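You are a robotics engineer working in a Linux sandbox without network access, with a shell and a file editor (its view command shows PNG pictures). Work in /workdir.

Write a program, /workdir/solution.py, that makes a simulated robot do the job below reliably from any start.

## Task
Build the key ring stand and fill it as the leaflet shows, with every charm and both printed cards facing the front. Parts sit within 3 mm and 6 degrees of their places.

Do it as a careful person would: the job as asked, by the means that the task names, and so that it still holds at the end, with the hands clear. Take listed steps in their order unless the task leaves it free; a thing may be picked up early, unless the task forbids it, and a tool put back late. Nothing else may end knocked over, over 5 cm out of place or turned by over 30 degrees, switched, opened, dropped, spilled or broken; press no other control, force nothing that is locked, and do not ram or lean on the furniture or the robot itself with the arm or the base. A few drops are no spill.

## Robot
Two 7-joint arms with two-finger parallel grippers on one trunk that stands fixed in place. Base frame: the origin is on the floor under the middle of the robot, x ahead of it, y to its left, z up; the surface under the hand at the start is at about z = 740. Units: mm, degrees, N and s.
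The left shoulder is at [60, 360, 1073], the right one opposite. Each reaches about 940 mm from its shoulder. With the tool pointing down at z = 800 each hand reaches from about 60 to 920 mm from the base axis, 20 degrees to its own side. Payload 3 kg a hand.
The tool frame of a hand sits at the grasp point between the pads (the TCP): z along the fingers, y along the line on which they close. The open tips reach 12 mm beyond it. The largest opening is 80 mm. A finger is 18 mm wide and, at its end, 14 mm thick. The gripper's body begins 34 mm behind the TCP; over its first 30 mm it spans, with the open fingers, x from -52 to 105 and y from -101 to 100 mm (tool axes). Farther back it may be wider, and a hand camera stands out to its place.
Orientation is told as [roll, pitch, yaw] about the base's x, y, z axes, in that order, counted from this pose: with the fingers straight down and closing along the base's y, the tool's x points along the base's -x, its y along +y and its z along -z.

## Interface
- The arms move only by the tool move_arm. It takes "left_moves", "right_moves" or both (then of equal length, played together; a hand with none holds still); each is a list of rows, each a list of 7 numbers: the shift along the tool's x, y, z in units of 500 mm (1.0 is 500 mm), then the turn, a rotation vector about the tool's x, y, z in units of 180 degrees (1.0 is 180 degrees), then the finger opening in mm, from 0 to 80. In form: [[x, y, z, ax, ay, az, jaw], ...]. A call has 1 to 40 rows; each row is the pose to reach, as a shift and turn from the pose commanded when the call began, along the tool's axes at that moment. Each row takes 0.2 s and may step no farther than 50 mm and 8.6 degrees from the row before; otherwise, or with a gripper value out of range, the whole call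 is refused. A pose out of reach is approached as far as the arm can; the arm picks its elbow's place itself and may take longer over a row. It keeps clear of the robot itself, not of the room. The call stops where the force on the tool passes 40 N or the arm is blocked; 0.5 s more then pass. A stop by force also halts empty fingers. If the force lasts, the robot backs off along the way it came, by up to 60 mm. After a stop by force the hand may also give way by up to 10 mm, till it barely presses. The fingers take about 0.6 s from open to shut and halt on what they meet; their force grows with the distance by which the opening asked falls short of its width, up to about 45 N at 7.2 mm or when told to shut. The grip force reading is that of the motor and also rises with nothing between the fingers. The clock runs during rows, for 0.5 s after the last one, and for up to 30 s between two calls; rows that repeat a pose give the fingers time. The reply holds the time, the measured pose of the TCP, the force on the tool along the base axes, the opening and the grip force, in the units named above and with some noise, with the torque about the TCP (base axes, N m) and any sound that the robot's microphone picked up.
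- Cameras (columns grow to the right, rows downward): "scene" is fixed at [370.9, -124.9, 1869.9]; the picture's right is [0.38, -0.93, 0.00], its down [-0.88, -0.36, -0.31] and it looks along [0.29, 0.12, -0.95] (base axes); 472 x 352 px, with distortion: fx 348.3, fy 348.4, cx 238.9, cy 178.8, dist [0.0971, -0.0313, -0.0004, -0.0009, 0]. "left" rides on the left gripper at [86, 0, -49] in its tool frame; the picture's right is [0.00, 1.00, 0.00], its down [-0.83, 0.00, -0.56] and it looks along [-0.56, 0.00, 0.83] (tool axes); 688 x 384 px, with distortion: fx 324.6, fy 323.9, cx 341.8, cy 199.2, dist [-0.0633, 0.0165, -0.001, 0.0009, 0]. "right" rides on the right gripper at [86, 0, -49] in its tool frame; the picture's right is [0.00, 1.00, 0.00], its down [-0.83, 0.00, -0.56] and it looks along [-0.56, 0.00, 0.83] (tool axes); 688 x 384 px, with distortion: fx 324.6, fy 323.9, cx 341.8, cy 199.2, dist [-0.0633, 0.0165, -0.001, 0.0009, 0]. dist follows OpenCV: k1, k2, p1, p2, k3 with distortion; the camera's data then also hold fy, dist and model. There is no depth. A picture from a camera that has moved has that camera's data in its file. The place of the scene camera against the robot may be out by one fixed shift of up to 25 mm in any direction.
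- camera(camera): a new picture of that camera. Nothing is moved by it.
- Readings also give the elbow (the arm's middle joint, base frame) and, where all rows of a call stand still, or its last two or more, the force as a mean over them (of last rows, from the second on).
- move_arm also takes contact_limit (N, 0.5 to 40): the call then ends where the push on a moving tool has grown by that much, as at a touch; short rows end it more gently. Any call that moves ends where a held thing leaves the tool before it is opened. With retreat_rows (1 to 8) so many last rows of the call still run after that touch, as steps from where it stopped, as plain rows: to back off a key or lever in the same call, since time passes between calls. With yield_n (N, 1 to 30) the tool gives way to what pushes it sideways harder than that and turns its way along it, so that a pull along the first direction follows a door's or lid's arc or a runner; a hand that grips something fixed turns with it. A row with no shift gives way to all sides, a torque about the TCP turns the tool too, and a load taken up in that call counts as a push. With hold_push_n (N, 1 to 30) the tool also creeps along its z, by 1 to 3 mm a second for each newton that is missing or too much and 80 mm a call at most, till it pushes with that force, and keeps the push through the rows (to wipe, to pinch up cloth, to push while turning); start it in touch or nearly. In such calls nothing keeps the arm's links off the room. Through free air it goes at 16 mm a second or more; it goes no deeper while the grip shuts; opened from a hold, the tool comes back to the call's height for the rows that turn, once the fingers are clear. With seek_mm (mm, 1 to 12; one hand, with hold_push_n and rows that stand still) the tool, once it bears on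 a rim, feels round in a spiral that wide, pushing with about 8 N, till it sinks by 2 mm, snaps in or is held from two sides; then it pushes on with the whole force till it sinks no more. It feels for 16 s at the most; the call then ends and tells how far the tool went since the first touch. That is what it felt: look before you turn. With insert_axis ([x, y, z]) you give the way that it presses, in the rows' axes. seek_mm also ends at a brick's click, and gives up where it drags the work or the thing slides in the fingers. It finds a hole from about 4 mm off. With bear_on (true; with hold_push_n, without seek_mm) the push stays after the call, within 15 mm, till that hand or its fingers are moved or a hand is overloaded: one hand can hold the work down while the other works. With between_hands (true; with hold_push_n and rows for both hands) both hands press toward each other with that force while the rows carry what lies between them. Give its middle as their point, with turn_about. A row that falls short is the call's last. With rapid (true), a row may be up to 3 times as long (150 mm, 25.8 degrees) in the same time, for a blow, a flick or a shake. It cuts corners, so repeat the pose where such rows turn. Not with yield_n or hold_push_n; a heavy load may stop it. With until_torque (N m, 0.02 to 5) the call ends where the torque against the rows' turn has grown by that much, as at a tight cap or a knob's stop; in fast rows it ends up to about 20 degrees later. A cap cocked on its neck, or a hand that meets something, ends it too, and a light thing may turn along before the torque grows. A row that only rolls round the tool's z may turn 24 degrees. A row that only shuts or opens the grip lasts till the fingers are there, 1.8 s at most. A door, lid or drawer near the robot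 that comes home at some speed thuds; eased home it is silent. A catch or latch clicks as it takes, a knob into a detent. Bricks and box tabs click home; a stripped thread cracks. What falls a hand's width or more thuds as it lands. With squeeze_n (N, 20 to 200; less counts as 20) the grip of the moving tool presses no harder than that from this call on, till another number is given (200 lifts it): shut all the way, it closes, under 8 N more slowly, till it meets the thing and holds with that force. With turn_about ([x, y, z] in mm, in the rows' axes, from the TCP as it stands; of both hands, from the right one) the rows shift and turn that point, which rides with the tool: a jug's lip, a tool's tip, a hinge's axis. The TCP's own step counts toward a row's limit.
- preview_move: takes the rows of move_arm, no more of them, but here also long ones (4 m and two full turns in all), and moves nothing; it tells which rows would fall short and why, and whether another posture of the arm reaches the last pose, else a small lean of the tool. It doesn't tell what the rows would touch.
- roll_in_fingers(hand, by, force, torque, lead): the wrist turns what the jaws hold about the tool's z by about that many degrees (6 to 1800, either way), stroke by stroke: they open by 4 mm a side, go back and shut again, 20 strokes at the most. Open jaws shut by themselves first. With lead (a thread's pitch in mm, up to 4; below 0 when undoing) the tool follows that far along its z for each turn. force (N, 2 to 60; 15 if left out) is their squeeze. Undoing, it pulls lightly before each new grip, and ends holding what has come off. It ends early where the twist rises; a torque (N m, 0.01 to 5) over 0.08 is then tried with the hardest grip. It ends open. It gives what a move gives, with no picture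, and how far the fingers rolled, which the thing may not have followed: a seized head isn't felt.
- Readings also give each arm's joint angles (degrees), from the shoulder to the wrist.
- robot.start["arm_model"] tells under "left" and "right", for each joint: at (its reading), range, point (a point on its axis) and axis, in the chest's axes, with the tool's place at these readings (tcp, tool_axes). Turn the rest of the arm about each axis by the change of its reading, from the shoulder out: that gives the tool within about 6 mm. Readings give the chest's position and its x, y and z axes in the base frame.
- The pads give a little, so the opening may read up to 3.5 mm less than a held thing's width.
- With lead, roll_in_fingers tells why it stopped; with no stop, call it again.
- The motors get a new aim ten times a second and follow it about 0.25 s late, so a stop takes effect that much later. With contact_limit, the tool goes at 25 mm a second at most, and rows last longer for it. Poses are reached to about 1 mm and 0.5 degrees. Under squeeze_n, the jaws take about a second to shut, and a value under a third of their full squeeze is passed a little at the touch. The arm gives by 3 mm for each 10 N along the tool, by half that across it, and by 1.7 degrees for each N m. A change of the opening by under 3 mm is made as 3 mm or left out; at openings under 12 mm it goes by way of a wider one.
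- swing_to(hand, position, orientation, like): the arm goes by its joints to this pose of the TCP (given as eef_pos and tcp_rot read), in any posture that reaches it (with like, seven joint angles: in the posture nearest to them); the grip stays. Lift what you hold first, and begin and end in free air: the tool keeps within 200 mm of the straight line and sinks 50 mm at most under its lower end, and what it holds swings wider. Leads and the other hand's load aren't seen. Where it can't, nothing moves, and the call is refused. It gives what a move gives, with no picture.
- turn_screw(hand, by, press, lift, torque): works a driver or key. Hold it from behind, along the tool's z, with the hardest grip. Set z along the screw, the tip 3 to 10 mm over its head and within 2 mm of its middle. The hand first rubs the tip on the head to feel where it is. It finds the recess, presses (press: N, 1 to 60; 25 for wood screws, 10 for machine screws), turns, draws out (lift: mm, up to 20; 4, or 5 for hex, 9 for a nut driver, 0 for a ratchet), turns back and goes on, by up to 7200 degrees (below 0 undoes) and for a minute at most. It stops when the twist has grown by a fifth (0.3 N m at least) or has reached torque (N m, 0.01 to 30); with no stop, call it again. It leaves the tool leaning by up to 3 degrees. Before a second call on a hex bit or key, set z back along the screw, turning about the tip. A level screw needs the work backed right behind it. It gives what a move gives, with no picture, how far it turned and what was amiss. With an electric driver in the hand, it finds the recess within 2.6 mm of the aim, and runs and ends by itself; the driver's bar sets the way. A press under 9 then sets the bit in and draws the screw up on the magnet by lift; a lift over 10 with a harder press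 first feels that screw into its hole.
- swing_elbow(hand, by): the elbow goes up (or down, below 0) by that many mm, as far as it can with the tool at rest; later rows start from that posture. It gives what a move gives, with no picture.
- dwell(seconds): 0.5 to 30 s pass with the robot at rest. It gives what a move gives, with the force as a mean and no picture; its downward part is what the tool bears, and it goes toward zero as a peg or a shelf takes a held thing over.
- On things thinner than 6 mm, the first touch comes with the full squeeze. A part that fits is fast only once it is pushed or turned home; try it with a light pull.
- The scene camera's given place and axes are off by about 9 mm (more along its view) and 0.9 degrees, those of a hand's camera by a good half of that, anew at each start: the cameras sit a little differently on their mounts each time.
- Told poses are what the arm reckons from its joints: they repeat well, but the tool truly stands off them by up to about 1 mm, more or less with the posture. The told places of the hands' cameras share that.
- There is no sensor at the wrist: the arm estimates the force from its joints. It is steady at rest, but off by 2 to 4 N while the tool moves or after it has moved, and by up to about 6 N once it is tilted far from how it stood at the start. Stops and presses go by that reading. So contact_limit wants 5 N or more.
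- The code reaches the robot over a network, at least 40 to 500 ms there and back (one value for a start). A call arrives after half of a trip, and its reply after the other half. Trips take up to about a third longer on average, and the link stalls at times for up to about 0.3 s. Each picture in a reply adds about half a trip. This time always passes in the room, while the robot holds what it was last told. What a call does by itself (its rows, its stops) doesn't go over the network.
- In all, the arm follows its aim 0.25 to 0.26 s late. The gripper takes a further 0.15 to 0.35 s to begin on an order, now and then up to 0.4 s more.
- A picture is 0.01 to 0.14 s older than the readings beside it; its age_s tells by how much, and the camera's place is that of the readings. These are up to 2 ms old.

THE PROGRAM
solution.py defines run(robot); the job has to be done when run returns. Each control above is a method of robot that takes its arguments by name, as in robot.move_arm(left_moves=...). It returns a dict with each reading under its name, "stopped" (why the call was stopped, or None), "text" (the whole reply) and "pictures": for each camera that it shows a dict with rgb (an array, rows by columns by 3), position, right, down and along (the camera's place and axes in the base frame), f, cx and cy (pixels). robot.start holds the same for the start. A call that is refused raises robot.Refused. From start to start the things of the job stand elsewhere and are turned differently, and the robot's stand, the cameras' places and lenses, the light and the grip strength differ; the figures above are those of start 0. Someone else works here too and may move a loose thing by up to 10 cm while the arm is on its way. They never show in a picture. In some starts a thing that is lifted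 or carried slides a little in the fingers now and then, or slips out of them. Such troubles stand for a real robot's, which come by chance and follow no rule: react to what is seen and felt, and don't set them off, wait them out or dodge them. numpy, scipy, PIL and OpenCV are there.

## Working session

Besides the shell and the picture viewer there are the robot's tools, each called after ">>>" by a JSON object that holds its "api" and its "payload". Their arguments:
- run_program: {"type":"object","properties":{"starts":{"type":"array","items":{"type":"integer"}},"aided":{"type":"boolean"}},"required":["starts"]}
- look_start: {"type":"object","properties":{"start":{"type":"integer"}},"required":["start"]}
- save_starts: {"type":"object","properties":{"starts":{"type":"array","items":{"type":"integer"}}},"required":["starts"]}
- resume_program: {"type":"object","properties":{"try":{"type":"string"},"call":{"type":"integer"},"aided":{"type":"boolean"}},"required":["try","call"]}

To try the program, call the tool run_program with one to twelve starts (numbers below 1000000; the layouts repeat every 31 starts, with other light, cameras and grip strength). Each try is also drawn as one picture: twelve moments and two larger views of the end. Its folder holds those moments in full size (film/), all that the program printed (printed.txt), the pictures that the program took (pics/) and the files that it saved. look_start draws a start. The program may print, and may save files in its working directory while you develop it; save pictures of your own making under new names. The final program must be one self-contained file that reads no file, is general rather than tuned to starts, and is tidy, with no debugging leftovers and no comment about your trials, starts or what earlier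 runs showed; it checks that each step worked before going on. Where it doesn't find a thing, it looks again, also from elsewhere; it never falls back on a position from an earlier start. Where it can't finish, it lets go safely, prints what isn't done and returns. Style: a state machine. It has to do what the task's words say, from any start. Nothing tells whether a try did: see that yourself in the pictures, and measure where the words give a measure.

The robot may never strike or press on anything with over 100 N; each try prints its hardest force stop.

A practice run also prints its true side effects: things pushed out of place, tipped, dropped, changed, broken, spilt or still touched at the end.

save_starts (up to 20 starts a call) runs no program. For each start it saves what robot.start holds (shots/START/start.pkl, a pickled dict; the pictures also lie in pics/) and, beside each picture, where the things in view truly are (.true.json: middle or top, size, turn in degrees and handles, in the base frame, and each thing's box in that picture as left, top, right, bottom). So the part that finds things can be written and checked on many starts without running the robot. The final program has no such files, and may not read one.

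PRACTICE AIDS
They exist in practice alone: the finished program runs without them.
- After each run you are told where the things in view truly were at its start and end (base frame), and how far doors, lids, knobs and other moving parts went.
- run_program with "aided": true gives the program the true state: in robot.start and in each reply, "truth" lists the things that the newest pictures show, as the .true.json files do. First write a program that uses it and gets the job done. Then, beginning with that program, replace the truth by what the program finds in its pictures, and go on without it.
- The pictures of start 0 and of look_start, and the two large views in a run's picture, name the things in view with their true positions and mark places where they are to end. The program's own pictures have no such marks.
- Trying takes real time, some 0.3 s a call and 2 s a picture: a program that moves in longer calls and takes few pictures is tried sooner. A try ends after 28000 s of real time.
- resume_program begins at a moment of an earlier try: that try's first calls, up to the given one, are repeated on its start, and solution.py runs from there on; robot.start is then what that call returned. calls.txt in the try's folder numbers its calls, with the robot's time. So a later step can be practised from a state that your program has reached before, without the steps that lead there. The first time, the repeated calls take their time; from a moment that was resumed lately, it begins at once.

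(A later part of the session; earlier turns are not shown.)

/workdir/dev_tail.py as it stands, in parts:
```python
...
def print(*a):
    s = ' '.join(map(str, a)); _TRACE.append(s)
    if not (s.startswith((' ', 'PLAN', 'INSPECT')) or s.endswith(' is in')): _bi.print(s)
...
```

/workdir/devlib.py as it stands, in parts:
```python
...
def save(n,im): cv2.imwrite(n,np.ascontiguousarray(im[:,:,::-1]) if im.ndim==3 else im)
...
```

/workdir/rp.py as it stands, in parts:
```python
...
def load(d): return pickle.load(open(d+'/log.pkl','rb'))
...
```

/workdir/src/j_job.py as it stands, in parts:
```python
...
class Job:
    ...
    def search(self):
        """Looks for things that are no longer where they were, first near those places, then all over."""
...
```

>>> {"api": "run_program", "payload": {"starts": [200,201,202,203,204,205,206,207,208,209]}}

```text
start 200: the program ran to its end; ended at 966 s after 553 calls; force stops 0; side effects: none; picture: runs/047_start200/film.png
truly, at the start (base frame, mm): key ring stand base middle [722.0, -40.0, 759.0], turned -169.0 degrees; stepped side middle [795.0, -230.0, 802.0], turned -90.0 degrees; stepped side middle [795.0, -300.0, 802.0], turned -90.0 degrees; slotted rail middle [572.0, -325.0, 761.0], turned -90.0 degrees; slotted rail middle [629.0, -325.0, 761.0], turned -90.0 degrees; slotted rail middle [686.0, -325.0, 761.0], turned -90.0 degrees; carded pig key ring middle [659.0, 238.0, 791.0], turned -90.0 degrees; carded pig key ring middle [584.0, 302.0, 791.0], turned -90.0 degrees; carded pig key ring middle [734.0, 366.0, 791.0], turned -90.0 degrees; carded bear key ring middle [584.0, 174.0, 791.0], turned -90.0 degrees; carded bear key ring middle [734.0, 238.0, 791.0], turned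 -90.0 degrees; carded bear key ring middle [659.0, 366.0, 791.0], turned -90.0 degrees; carded cat key ring middle [584.0, 366.0, 791.0], turned -90.0 degrees; carded cat key ring middle [659.0, 174.0, 791.0], turned -90.0 degrees; carded cat key ring middle [734.0, 302.0, 791.0], turned -90.0 degrees; carded frog key ring middle [659.0, 302.0, 791.0], turned -90.0 degrees
truly, at the end (base frame, mm): key ring stand base middle [655.0, -7.0, 759.0], turned -87.0 degrees; stepped side middle [661.0, -92.0, 802.0], turned -86.0 degrees; stepped side middle [651.0, 78.0, 802.0], turned -87.0 degrees; slotted rail middle [608.0, -10.0, 795.0], turned -87.0 degrees; slotted rail middle [656.0, -7.0, 823.0], turned -87.0 degrees; slotted rail middle [703.0, -5.0, 851.0], turned -87.0 degrees; carded pig key ring middle [692.0, 80.0, 885.0], turned -87.0 degrees; carded pig key ring middle [596.0, 74.0, 829.0], turned -87.0 degrees; carded pig key ring middle [645.0, 77.0, 857.0], turned -87.0 degrees; carded bear key ring middle [599.0, 18.0, 829.0], turned -87.0 degrees; carded bear key ring middle [695.0, 22.0, 885.0], turned -87.0 degrees; carded bear key ring middle [647.0, 21.0, 857.0], turned -87.0 degrees; carded cat key ring middle [603.0, -38.0, 829.0], turned -87.0 degrees; carded cat key ring middle [699.0, -34.0, 885.0], turned -87.0 degrees; carded cat key ring middle [651.0, -36.0, 857.0], turned -87.0 degrees; carded frog key ring middle [702.0, -91.0, 885.0], turned -87.0 degrees
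set_in: stopped in row 5 (right hand): the held thing left the tool; the commanded pose is now the measured one
FOUND rail fallen [ 629. -339.  760.] x [ 1.   -0.01  0.01] z [-0.01  0.    1.  ]
the stand is built and filled
END 966.2

start 201: the program ran to its end; ended at 880 s after 566 calls; force stops 0; side effects: none; picture: runs/047_start201/film.png
truly, at the start (base frame, mm): key ring stand base middle [660.0, -18.0, 759.0], turned -178.0 degrees; stepped side middle [795.0, -230.0, 802.0], turned -90.0 degrees; stepped side middle [795.0, -300.0, 802.0], turned -90.0 degrees; slotted rail middle [572.0, -325.0, 761.0], turned -90.0 degrees; slotted rail middle [629.0, -325.0, 761.0], turned -90.0 degrees; slotted rail middle [686.0, -325.0, 761.0], turned -90.0 degrees; carded pig key ring middle [659.0, 238.0, 791.0], turned -90.0 degrees; carded pig key ring middle [584.0, 302.0, 791.0], turned -90.0 degrees; carded pig key ring middle [734.0, 366.0, 791.0], turned -90.0 degrees; carded bear key ring middle [584.0, 174.0, 791.0], turned -90.0 degrees; carded bear key ring middle [734.0, 238.0, 791.0], turned -90.0 degrees; carded bear key ring middle [659.0, 366.0, 791.0], turned -90.0 degrees; carded cat key ring middle [584.0, 366.0, 791.0], turned -90.0 degrees; carded cat key ring middle [659.0, 174.0, 791.0], turned -90.0 degrees; carded cat key ring middle [734.0, 302.0, 791.0], turned -90.0 degrees; carded frog key ring middle [659.0, 302.0, 791.0], turned -90.0 degrees
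truly, at the end (base frame, mm): key ring stand base middle [659.0, -5.0, 759.0], turned -90.0 degrees; stepped side middle [660.0, -90.0, 802.0], turned -90.0 degrees; stepped side middle [659.0, 80.0, 802.0], turned -90.0 degrees; slotted rail middle [612.0, -6.0, 795.0], turned -90.0 degrees; slotted rail middle [660.0, -6.0, 823.0], turned -90.0 degrees; slotted rail middle [708.0, -5.0, 851.0], turned -90.0 degrees; carded pig key ring middle [700.0, 80.0, 885.0], turned -90.0 degrees; carded pig key ring middle [605.0, 79.0, 829.0], turned -90.0 degrees; carded pig key ring middle [654.0, 79.0, 857.0], turned -90.0 degrees; carded bear key ring middle [605.0, 22.0, 829.0], turned -90.0 degrees; carded bear key ring middle [702.0, 23.0, 885.0], turned -90.0 degrees; carded bear key ring middle [654.0, 22.0, 857.0], turned -90.0 degrees; carded cat key ring middle [605.0, -34.0, 829.0], turned -90.0 degrees; carded cat key ring middle [653.0, -34.0, 857.0], turned -90.0 degrees; carded cat key ring middle [702.0, -33.0, 885.0], turned -90.0 degrees; carded frog key ring middle [703.0, -91.0, 885.0], turned -90.0 degrees
set_in: stopped in row 8 (left hand): the held thing left the tool; the commanded pose is now the measured one
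FOUND yellow fallen [595. 205. 802.] x [0.98 0.04 0.21] z [-0.2  -0.01  0.98]
the stand is built and filled
END 879.8

start 202: the program ran to its end; ended at 979 s after 564 calls; force stops 0; side effects: none; picture: runs/047_start202/film.png
truly, at the start (base frame, mm): key ring stand base middle [735.0, -30.0, 759.0], turned -90.0 degrees; stepped side middle [795.0, -230.0, 802.0], turned -90.0 degrees; stepped side middle [795.0, -300.0, 802.0], turned -90.0 degrees; slotted rail middle [564.0, -216.0, 761.0], turned -97.0 degrees; slotted rail middle [633.0, -359.0, 761.0], turned 93.0 degrees; slotted rail middle [686.0, -325.0, 761.0], turned -90.0 degrees; carded pig key ring middle [659.0, 238.0, 791.0], turned -90.0 degrees; carded pig key ring middle [584.0, 302.0, 791.0], turned -90.0 degrees; carded pig key ring middle [734.0, 366.0, 791.0], turned -90.0 degrees; carded bear key ring middle [584.0, 174.0, 791.0], turned -90.0 degrees; carded bear key ring middle [734.0, 238.0, 791.0], turned -90.0 degrees; carded bear key ring middle [659.0, 366.0, 791.0], turned -90.0 degrees; carded cat key ring middle [584.0, 366.0, 791.0], turned -90.0 degrees; carded cat key ring middle [659.0, 174.0, 791.0], turned -90.0 degrees; carded cat key ring middle [734.0, 302.0, 791.0], turned -90.0 degrees; carded frog key ring middle [659.0, 302.0, 791.0], turned -90.0 degrees
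truly, at the end (base frame, mm): key ring stand base middle [710.0, -3.0, 759.0], turned -91.0 degrees; stepped side middle [708.0, -88.0, 802.0], turned -91.0 degrees; stepped side middle [711.0, 82.0, 802.0], turned -91.0 degrees; slotted rail middle [661.0, -2.0, 795.0], turned -91.0 degrees; slotted rail middle [710.0, -3.0, 823.0], turned 88.0 degrees; slotted rail middle [758.0, -4.0, 851.0], turned -91.0 degrees; carded pig key ring middle [755.0, 81.0, 885.0], turned -91.0 degrees; carded pig key ring middle [657.0, 84.0, 829.0], turned -91.0 degrees; carded pig key ring middle [706.0, 83.0, 857.0], turned -92.0 degrees; carded bear key ring middle [655.0, 27.0, 829.0], turned -91.0 degrees; carded bear key ring middle [752.0, 25.0, 885.0], turned -91.0 degrees; carded bear key ring middle [704.0, 27.0, 857.0], turned -92.0 degrees; carded cat key ring middle [654.0, -29.0, 829.0], turned -91.0 degrees; carded cat key ring middle [750.0, -32.0, 885.0], turned -91.0 degrees; carded cat key ring middle [702.0, -30.0, 857.0], turned -92.0 degrees; carded frog key ring middle [749.0, -90.0, 885.0], turned -91.0 degrees
the stand is built and filled
END 978.8

start 203: the program ran to its end; ended at 1051 s after 533 calls; force stops 0; side effects: none; picture: runs/047_start203/film.png
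truly, at the start (base frame, mm): key ring stand base middle [785.0, -30.0, 759.0], turned -90.0 degrees; stepped side middle [845.0, -230.0, 802.0], turned -90.0 degrees; stepped side middle [845.0, -300.0, 802.0], turned -90.0 degrees; slotted rail middle [599.0, -236.0, 761.0], turned -84.0 degrees; slotted rail middle [679.0, -325.0, 761.0], turned -90.0 degrees; slotted rail middle [736.0, -325.0, 761.0], turned -90.0 degrees; carded pig key ring middle [709.0, 238.0, 791.0], turned -90.0 degrees; carded pig key ring middle [634.0, 302.0, 791.0], turned -90.0 degrees; carded pig key ring middle [784.0, 366.0, 791.0], turned -90.0 degrees; carded bear key ring middle [634.0, 174.0, 791.0], turned -90.0 degrees; carded bear key ring middle [784.0, 238.0, 791.0], turned -90.0 degrees; carded bear key ring middle [709.0, 366.0, 791.0], turned -90.0 degrees; carded cat key ring middle [634.0, 366.0, 791.0], turned -90.0 degrees; carded cat key ring middle [709.0, 174.0, 791.0], turned -90.0 degrees; carded cat key ring middle [784.0, 302.0, 791.0], turned -90.0 degrees; carded frog key ring middle [709.0, 302.0, 791.0], turned -90.0 degrees
truly, at the end (base frame, mm): key ring stand base middle [720.0, 3.0, 759.0], turned -92.0 degrees; stepped side middle [717.0, -82.0, 802.0], turned -92.0 degrees; stepped side middle [723.0, 88.0, 802.0], turned -92.0 degrees; slotted rail middle [672.0, 4.0, 795.0], turned -92.0 degrees; slotted rail middle [720.0, 2.0, 823.0], turned -92.0 degrees; slotted rail middle [768.0, 1.0, 851.0], turned -92.0 degrees; carded pig key ring middle [766.0, 86.0, 885.0], turned -91.0 degrees; carded pig key ring middle [668.0, 90.0, 829.0], turned -92.0 degrees; carded pig key ring middle [716.0, 88.0, 857.0], turned -92.0 degrees; carded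 bear key ring middle [666.0, 33.0, 829.0], turned -92.0 degrees; carded bear key ring middle [762.0, 29.0, 885.0], turned -92.0 degrees; carded bear key ring middle [715.0, 31.0, 857.0], turned -92.0 degrees; carded cat key ring middle [665.0, -24.0, 829.0], turned -92.0 degrees; carded cat key ring middle [712.0, -26.0, 857.0], turned -92.0 degrees; carded cat key ring middle [760.0, -27.0, 885.0], turned -92.0 degrees; carded frog key ring middle [760.0, -85.0, 885.0], turned -92.0 degrees
the stand is built and filled
END 1050.7

start 204: the program ran to its end; ended at 883 s after 545 calls; force stops 0; side effects: none; picture: runs/047_start204/film.png
truly, at the start (base frame, mm): key ring stand base middle [741.0, 14.0, 759.0], turned -103.0 degrees; stepped side middle [845.0, -180.0, 802.0], turned -90.0 degrees; stepped side middle [845.0, -250.0, 802.0], turned -90.0 degrees; slotted rail middle [608.0, -310.0, 761.0], turned -81.0 degrees; slotted rail middle [679.0, -275.0, 761.0], turned -90.0 degrees; slotted rail middle [736.0, -275.0, 761.0], turned -90.0 degrees; carded pig key ring middle [709.0, 288.0, 791.0], turned -90.0 degrees; carded pig key ring middle [634.0, 352.0, 791.0], turned -90.0 degrees; carded pig key ring middle [784.0, 416.0, 791.0], turned -90.0 degrees; carded bear key ring middle [634.0, 224.0, 791.0], turned -90.0 degrees; carded bear key ring middle [784.0, 288.0, 791.0], turned -90.0 degrees; carded bear key ring middle [709.0, 416.0, 791.0], turned -90.0 degrees; carded cat key ring middle [634.0, 416.0, 791.0], turned -90.0 degrees; carded cat key ring middle [709.0, 224.0, 791.0], turned -90.0 degrees; carded cat key ring middle [784.0, 352.0, 791.0], turned -90.0 degrees; carded frog key ring middle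 [709.0, 352.0, 791.0], turned -90.0 degrees
truly, at the end (base frame, mm): key ring stand base middle [696.0, 0.0, 759.0], turned -92.0 degrees; stepped side middle [693.0, -85.0, 802.0], turned -92.0 degrees; stepped side middle [700.0, 85.0, 802.0], turned -92.0 degrees; slotted rail middle [648.0, 1.0, 795.0], turned -92.0 degrees; slotted rail middle [696.0, 0.0, 823.0], turned -92.0 degrees; slotted rail middle [745.0, -2.0, 851.0], turned -92.0 degrees; carded pig key ring middle [741.0, 83.0, 885.0], turned -92.0 degrees; carded pig key ring middle [645.0, 87.0, 829.0], turned -92.0 degrees; carded pig key ring middle [695.0, 85.0, 857.0], turned -92.0 degrees; carded bear key ring middle [644.0, 30.0, 829.0], turned -92.0 degrees; carded bear key ring middle [739.0, 26.0, 885.0], turned -92.0 degrees; carded bear key ring middle [692.0, 28.0, 857.0], turned -92.0 degrees; carded cat key ring middle [640.0, -26.0, 829.0], turned -92.0 degrees; carded cat key ring middle [689.0, -28.0, 857.0], turned -92.0 degrees; carded cat key ring middle [737.0, -31.0, 885.0], turned -92.0 degrees; carded frog key ring middle [735.0, -88.0, 885.0], turned -92.0 degrees
the stand is built and filled
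END 883.2

start 205: the program ran to its end; ended at 1043 s after 574 calls; force stops 0; side effects: none; picture: runs/047_start205/film.png
truly, at the start (base frame, mm): key ring stand base middle [635.0, -62.0, 758.0], turned 0.0 degrees; stepped side middle [795.0, -280.0, 802.0], turned -90.0 degrees; stepped side middle [795.0, -350.0, 802.0], turned -90.0 degrees; slotted rail middle [572.0, -375.0, 761.0], turned -90.0 degrees; slotted rail middle [629.0, -375.0, 761.0], turned -90.0 degrees; slotted rail middle [686.0, -375.0, 761.0], turned -90.0 degrees; carded pig key ring middle [659.0, 188.0, 791.0], turned -90.0 degrees; carded pig key ring middle [584.0, 252.0, 791.0], turned -90.0 degrees; carded pig key ring middle [734.0, 316.0, 791.0], turned -90.0 degrees; carded bear key ring middle [584.0, 124.0, 791.0], turned -90.0 degrees; carded bear key ring middle [734.0, 188.0, 791.0], turned -90.0 degrees; carded bear key ring middle [659.0, 316.0, 791.0], turned -90.0 degrees; carded cat key ring middle [584.0, 316.0, 791.0], turned -90.0 degrees; carded cat key ring middle [659.0, 124.0, 791.0], turned -90.0 degrees; carded cat key ring middle [734.0, 252.0, 791.0], turned -90.0 degrees; carded frog key ring middle [659.0, 252.0, 791.0], turned -90.0 degrees
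truly, at the end (base frame, mm): key ring stand base middle [660.0, -58.0, 759.0], turned -92.0 degrees; stepped side middle [663.0, 27.0, 802.0], turned -92.0 degrees; stepped side middle [658.0, -143.0, 802.0], turned -92.0 degrees; slotted rail middle [612.0, -56.0, 795.0], turned -92.0 degrees; slotted rail middle [661.0, -57.0, 823.0], turned 88.0 degrees; slotted rail middle [708.0, -58.0, 851.0], turned -92.0 degrees; carded pig key ring middle [704.0, 27.0, 885.0], turned -92.0 degrees; carded pig key ring middle [608.0, 29.0, 829.0], turned -92.0 degrees; carded pig key ring middle [659.0, 28.0, 857.0], turned -92.0 degrees; carded bear key ring middle [606.0, -27.0, 829.0], turned -92.0 degrees; carded bear key ring middle [702.0, -29.0, 885.0], turned -92.0 degrees; carded bear key ring middle [655.0, -28.0, 857.0], turned -92.0 degrees; carded cat key ring middle [605.0, -84.0, 829.0], turned -92.0 degrees; carded cat key ring middle [653.0, -86.0, 857.0], turned -92.0 degrees; carded cat key ring middle [701.0, -87.0, 885.0], turned -92.0 degrees; carded frog key ring middle [699.0, -144.0, 885.0], turned -92.0 degrees
the stand is built and filled
END 1043.2

start 206: the program ran to its end; ended at 938 s after 580 calls; force stops 0; side effects: none; picture: runs/047_start206/film.png
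truly, at the start (base frame, mm): key ring stand base middle [707.0, -9.0, 759.0], turned 88.0 degrees; stepped side middle [788.0, -228.0, 802.0], turned -91.0 degrees; stepped side middle [787.0, -298.0, 802.0], turned -91.0 degrees; slotted rail middle [559.0, -275.0, 761.0], turned -99.0 degrees; slotted rail middle [620.0, -320.0, 761.0], turned -91.0 degrees; slotted rail middle [677.0, -321.0, 761.0], turned -91.0 degrees; carded pig key ring middle [660.0, 242.0, 791.0], turned -91.0 degrees; carded pig key ring middle [587.0, 308.0, 791.0], turned -91.0 degrees; carded pig key ring middle [738.0, 369.0, 791.0], turned -91.0 degrees; carded bear key ring middle [584.0, 180.0, 791.0], turned -91.0 degrees; carded bear key ring middle [735.0, 241.0, 791.0], turned -91.0 degrees; carded bear key ring middle [663.0, 370.0, 791.0], turned -91.0 degrees; carded cat key ring middle [588.0, 372.0, 791.0], turned -91.0 degrees; carded cat key ring middle [659.0, 178.0, 791.0], turned -91.0 degrees; carded cat key ring middle [737.0, 305.0, 791.0], turned -91.0 degrees; carded frog key ring middle [662.0, 306.0, 791.0], turned -91.0 degrees
truly, at the end (base frame, mm): key ring stand base middle [661.0, -1.0, 759.0], turned -90.0 degrees; stepped side middle [661.0, -86.0, 802.0], turned -90.0 degrees; stepped side middle [660.0, 84.0, 802.0], turned -90.0 degrees; slotted rail middle [612.0, -1.0, 795.0], turned -90.0 degrees; slotted rail middle [661.0, -2.0, 823.0], turned -90.0 degrees; slotted rail middle [709.0, -1.0, 851.0], turned -90.0 degrees; carded pig key ring middle [702.0, 84.0, 885.0], turned -90.0 degrees; carded pig key ring middle [605.0, 84.0, 829.0], turned -90.0 degrees; carded pig key ring middle [655.0, 84.0, 857.0], turned -90.0 degrees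; carded bear key ring middle [607.0, 28.0, 829.0], turned -90.0 degrees; carded bear key ring middle [702.0, 28.0, 885.0], turned -90.0 degrees; carded bear key ring middle [656.0, 27.0, 857.0], turned -90.0 degrees; carded cat key ring middle [606.0, -29.0, 829.0], turned -90.0 degrees; carded cat key ring middle [654.0, -30.0, 857.0], turned -90.0 degrees; carded cat key ring middle [702.0, -29.0, 885.0], turned -90.0 degrees; carded frog key ring middle [703.0, -87.0, 885.0], turned -90.0 degrees
the stand is built and filled
END 937.9

start 207: the program ran to its end; ended at 945 s after 584 calls; force stops 0; side effects: none; picture: runs/047_start207/film.png
truly, at the start (base frame, mm): key ring stand base middle [714.0, -34.0, 759.0], turned 84.0 degrees; stepped side middle [795.0, -230.0, 802.0], turned -90.0 degrees; stepped side middle [795.0, -300.0, 802.0], turned -90.0 degrees; slotted rail middle [558.0, -357.0, 761.0], turned 103.0 degrees; slotted rail middle [629.0, -325.0, 761.0], turned -90.0 degrees; slotted rail middle [686.0, -325.0, 761.0], turned -90.0 degrees; carded pig key ring middle [659.0, 238.0, 791.0], turned -90.0 degrees; carded pig key ring middle [584.0, 302.0, 791.0], turned -90.0 degrees; carded pig key ring middle [734.0, 366.0, 791.0], turned -90.0 degrees; carded bear key ring middle [584.0, 174.0, 791.0], turned -90.0 degrees; carded bear key ring middle [734.0, 238.0, 791.0], turned -90.0 degrees; carded bear key ring middle [659.0, 366.0, 791.0], turned -90.0 degrees; carded cat key ring middle [584.0, 366.0, 791.0], turned -90.0 degrees; carded cat key ring middle [659.0, 174.0, 791.0], turned -90.0 degrees; carded cat key ring middle [734.0, 302.0, 791.0], turned -90.0 degrees; carded frog key ring middle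 [659.0, 302.0, 791.0], turned -90.0 degrees
truly, at the end (base frame, mm): key ring stand base middle [659.0, -6.0, 759.0], turned -89.0 degrees; stepped side middle [661.0, -91.0, 802.0], turned -89.0 degrees; stepped side middle [658.0, 79.0, 802.0], turned -89.0 degrees; slotted rail middle [612.0, -8.0, 795.0], turned 91.0 degrees; slotted rail middle [659.0, -7.0, 823.0], turned -89.0 degrees; slotted rail middle [707.0, -5.0, 851.0], turned -89.0 degrees; carded pig key ring middle [699.0, 80.0, 885.0], turned -89.0 degrees; carded pig key ring middle [603.0, 78.0, 829.0], turned -89.0 degrees; carded pig key ring middle [652.0, 78.0, 857.0], turned -89.0 degrees; carded bear key ring middle [605.0, 21.0, 829.0], turned -89.0 degrees; carded bear key ring middle [701.0, 22.0, 885.0], turned -89.0 degrees; carded bear key ring middle [652.0, 21.0, 857.0], turned -89.0 degrees; carded cat key ring middle [606.0, -36.0, 829.0], turned -89.0 degrees; carded cat key ring middle [653.0, -35.0, 857.0], turned -89.0 degrees; carded cat key ring middle [701.0, -35.0, 885.0], turned -89.0 degrees; carded frog key ring middle [703.0, -91.0, 885.0], turned -89.0 degrees
the stand is built and filled
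END 944.5

start 208: the program ran to its end; ended at 910 s after 514 calls; force stops 0; side effects: none; picture: runs/047_start208/film.png
truly, at the start (base frame, mm): key ring stand base middle [687.0, -3.0, 759.0], turned -14.0 degrees; stepped side middle [795.0, -230.0, 802.0], turned -90.0 degrees; stepped side middle [795.0, -300.0, 802.0], turned -90.0 degrees; slotted rail middle [549.0, -326.0, 761.0], turned 105.0 degrees; slotted rail middle [634.0, -387.0, 761.0], turned -94.0 degrees; slotted rail middle [686.0, -325.0, 761.0], turned -90.0 degrees; carded pig key ring middle [659.0, 238.0, 791.0], turned -90.0 degrees; carded pig key ring middle [584.0, 302.0, 791.0], turned -90.0 degrees; carded pig key ring middle [734.0, 366.0, 791.0], turned -90.0 degrees; carded bear key ring middle [584.0, 174.0, 791.0], turned -90.0 degrees; carded bear key ring middle [734.0, 238.0, 791.0], turned -90.0 degrees; carded bear key ring middle [659.0, 366.0, 791.0], turned -90.0 degrees; carded cat key ring middle [584.0, 366.0, 791.0], turned -90.0 degrees; carded cat key ring middle [659.0, 174.0, 791.0], turned -90.0 degrees; carded cat key ring middle [734.0, 302.0, 791.0], turned -90.0 degrees; carded frog key ring middle [659.0, 302.0, 791.0], turned -90.0 degrees
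truly, at the end (base frame, mm): key ring stand base middle [666.0, -6.0, 759.0], turned -93.0 degrees; stepped side middle [662.0, -91.0, 802.0], turned -93.0 degrees; stepped side middle [671.0, 79.0, 802.0], turned -93.0 degrees; slotted rail middle [619.0, -4.0, 795.0], turned 87.0 degrees; slotted rail middle [666.0, -7.0, 823.0], turned -93.0 degrees; slotted rail middle [714.0, -10.0, 851.0], turned -93.0 degrees; carded pig key ring middle [714.0, 76.0, 885.0], turned -93.0 degrees; carded pig key ring middle [616.0, 82.0, 829.0], turned -93.0 degrees; carded pig key ring middle [666.0, 79.0, 857.0], turned -93.0 degrees; carded bear key ring middle [613.0, 24.0, 829.0], turned -93.0 degrees; carded bear key ring middle [709.0, 19.0, 885.0], turned -93.0 degrees; carded bear key ring middle [661.0, 22.0, 857.0], turned -93.0 degrees; carded cat key ring middle [610.0, -32.0, 829.0], turned -93.0 degrees; carded cat key ring middle [658.0, -36.0, 857.0], turned -93.0 degrees; carded cat key ring middle [706.0, -38.0, 885.0], turned -93.0 degrees; carded frog key ring middle [703.0, -94.0, 885.0], turned -93.0 degrees
the stand is built and filled
END 910.3

start 209: the program ran to its end; ended at 878 s after 573 calls; force stops 0; side effects: none; picture: runs/047_start209/film.png
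truly, at the start (base frame, mm): key ring stand base middle [732.0, -56.0, 759.0], turned 175.0 degrees; stepped side middle [795.0, -230.0, 802.0], turned -90.0 degrees; stepped side middle [795.0, -300.0, 802.0], turned -90.0 degrees; slotted rail middle [572.0, -325.0, 761.0], turned -90.0 degrees; slotted rail middle [629.0, -325.0, 761.0], turned -90.0 degrees; slotted rail middle [686.0, -325.0, 761.0], turned -90.0 degrees; carded pig key ring middle [659.0, 238.0, 791.0], turned -90.0 degrees; carded pig key ring middle [584.0, 302.0, 791.0], turned -90.0 degrees; carded pig key ring middle [734.0, 366.0, 791.0], turned -90.0 degrees; carded bear key ring middle [584.0, 174.0, 791.0], turned -90.0 degrees; carded bear key ring middle [734.0, 238.0, 791.0], turned -90.0 degrees; carded bear key ring middle [659.0, 366.0, 791.0], turned -90.0 degrees; carded cat key ring middle [584.0, 366.0, 791.0], turned -90.0 degrees; carded cat key ring middle [659.0, 174.0, 791.0], turned -90.0 degrees; carded cat key ring middle [734.0, 302.0, 791.0], turned -90.0 degrees; carded frog key ring middle [659.0, 302.0, 791.0], turned -90.0 degrees
truly, at the end (base frame, mm): key ring stand base middle [657.0, -5.0, 759.0], turned -88.0 degrees; stepped side middle [661.0, -90.0, 802.0], turned -88.0 degrees; stepped side middle [654.0, 80.0, 802.0], turned -88.0 degrees; slotted rail middle [610.0, -7.0, 795.0], turned -88.0 degrees; slotted rail middle [657.0, -5.0, 823.0], turned -88.0 degrees; slotted rail middle [706.0, -3.0, 851.0], turned -88.0 degrees; carded pig key ring middle [697.0, 82.0, 885.0], turned -88.0 degrees; carded pig key ring middle [600.0, 79.0, 829.0], turned -88.0 degrees; carded pig key ring middle [649.0, 80.0, 857.0], turned -87.0 degrees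; carded bear key ring middle [603.0, 22.0, 829.0], turned -88.0 degrees; carded bear key ring middle [698.0, 25.0, 885.0], turned -88.0 degrees; carded bear key ring middle [650.0, 23.0, 857.0], turned -88.0 degrees; carded cat key ring middle [604.0, -35.0, 829.0], turned -88.0 degrees; carded cat key ring middle [652.0, -34.0, 857.0], turned -88.0 degrees; carded cat key ring middle [700.0, -32.0, 885.0], turned -88.0 degrees; carded frog key ring middle [703.0, -89.0, 885.0], turned -88.0 degrees
set_in: the red key ring in row 2 does not go in
the stand is built and filled
END 877.6
```

```bash
cd /workdir && cat > fin.py <<'E'
# last front views of the runs, tiled
import sys,glob,pickle,numpy as np,cv2
from PIL import Image
ims=[]
for d in sorted(glob.glob('runs/%s_start*'%sys.argv[1])):
    fs=sorted(glob.glob(d+'/pics/*_left.png'),key=lambda f:int(f.split('/')[-1].split('_')[0]))
    try:
        L=pickle.load(open(d+'/log.pkl','rb'));cs=[r['pictures'][a['camera']]['rgb'] for n,a,r in L['log'] if n=='camera']
    except Exception: cs=[np.array(Image.open(f).convert('RGB')) for f in fs[-2:]]
    im=np.ascontiguousarray((255*(cs[-1][::-1,::-1]/255.)**.75).astype(np.uint8)[:,150:540])
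    cv2.putText(im,d.split('start')[1],(5,20),0,.7,(255,255,0),2);ims.append(im)
while len(ims)%4: ims.append(ims[0]*0)
Image.fromarray(np.vstack([np.hstack(ims[i:i+4]) for i in range(0,len(ims),4)])).save('v/x.png')
E
python fin.py 047; for d in runs/047_start*; do echo $d $(grep INSPECT $d/trace.txt | head -20 | python -c "
import sys,re,numpy as np
v=[np.array(re.search(r'\[(.*)\]',l).group(1).split(),float) for l in sys.stdin];v=np.array(v)
print(len(v),'max mm',np.linalg.norm(v[:,:3],axis=1).max().round(1),'deg',np.linalg.norm(v[:,3:],axis=1).max().round(1))") $(grep -c 'examine' $d/trace.txt) $(grep -c '\[search' $d/trace.txt) $(grep colour $d/trace.txt); done
```

```text
runs/047_start200 20 max mm 1.1 deg 0.5 1 0 colour yellow [0.47 0.39 0.14]
runs/047_start201 20 max mm 1.1 deg 0.3 2 0 colour yellow [0.5 0.39 0.11] colour blue [0.25 0.34 0.4 ]
runs/047_start202 20 max mm 1.2 deg 0.5 3 1 colour red [0.6 0.22 0.18] colour white [0.38 0.34 0.28]
runs/047_start203 20 max mm 1.1 deg 0.4 1 0 colour blue [0.25 0.34 0.41]
runs/047_start204 20 max mm 0.8 deg 0.5 2 0 colour white [0.37 0.34 0.29]
runs/047_start205 20 max mm 1.4 deg 1.5 2 0 colour red [0.58 0.22 0.19] colour white [0.35 0.35 0.3 ]
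runs/047_start206 20 max mm 1.8 deg 1.4 3 0 colour white [0.37 0.34 0.28] colour yellow [0.49 0.38 0.12]
runs/047_start207 20 max mm 1.7 deg 0.8 3 0 colour red [0.62 0.22 0.15] colour white [0.38 0.35 0.26] colour blue [0.25 0.35 0.4 ]
runs/047_start208 20 max mm 0.9 deg 0.3 1 0 colour red [0.59 0.22 0.19]
runs/047_start209 20 max mm 1.2 deg 0.4 1 0 colour red [0.57 0.22 0.2 ]
```

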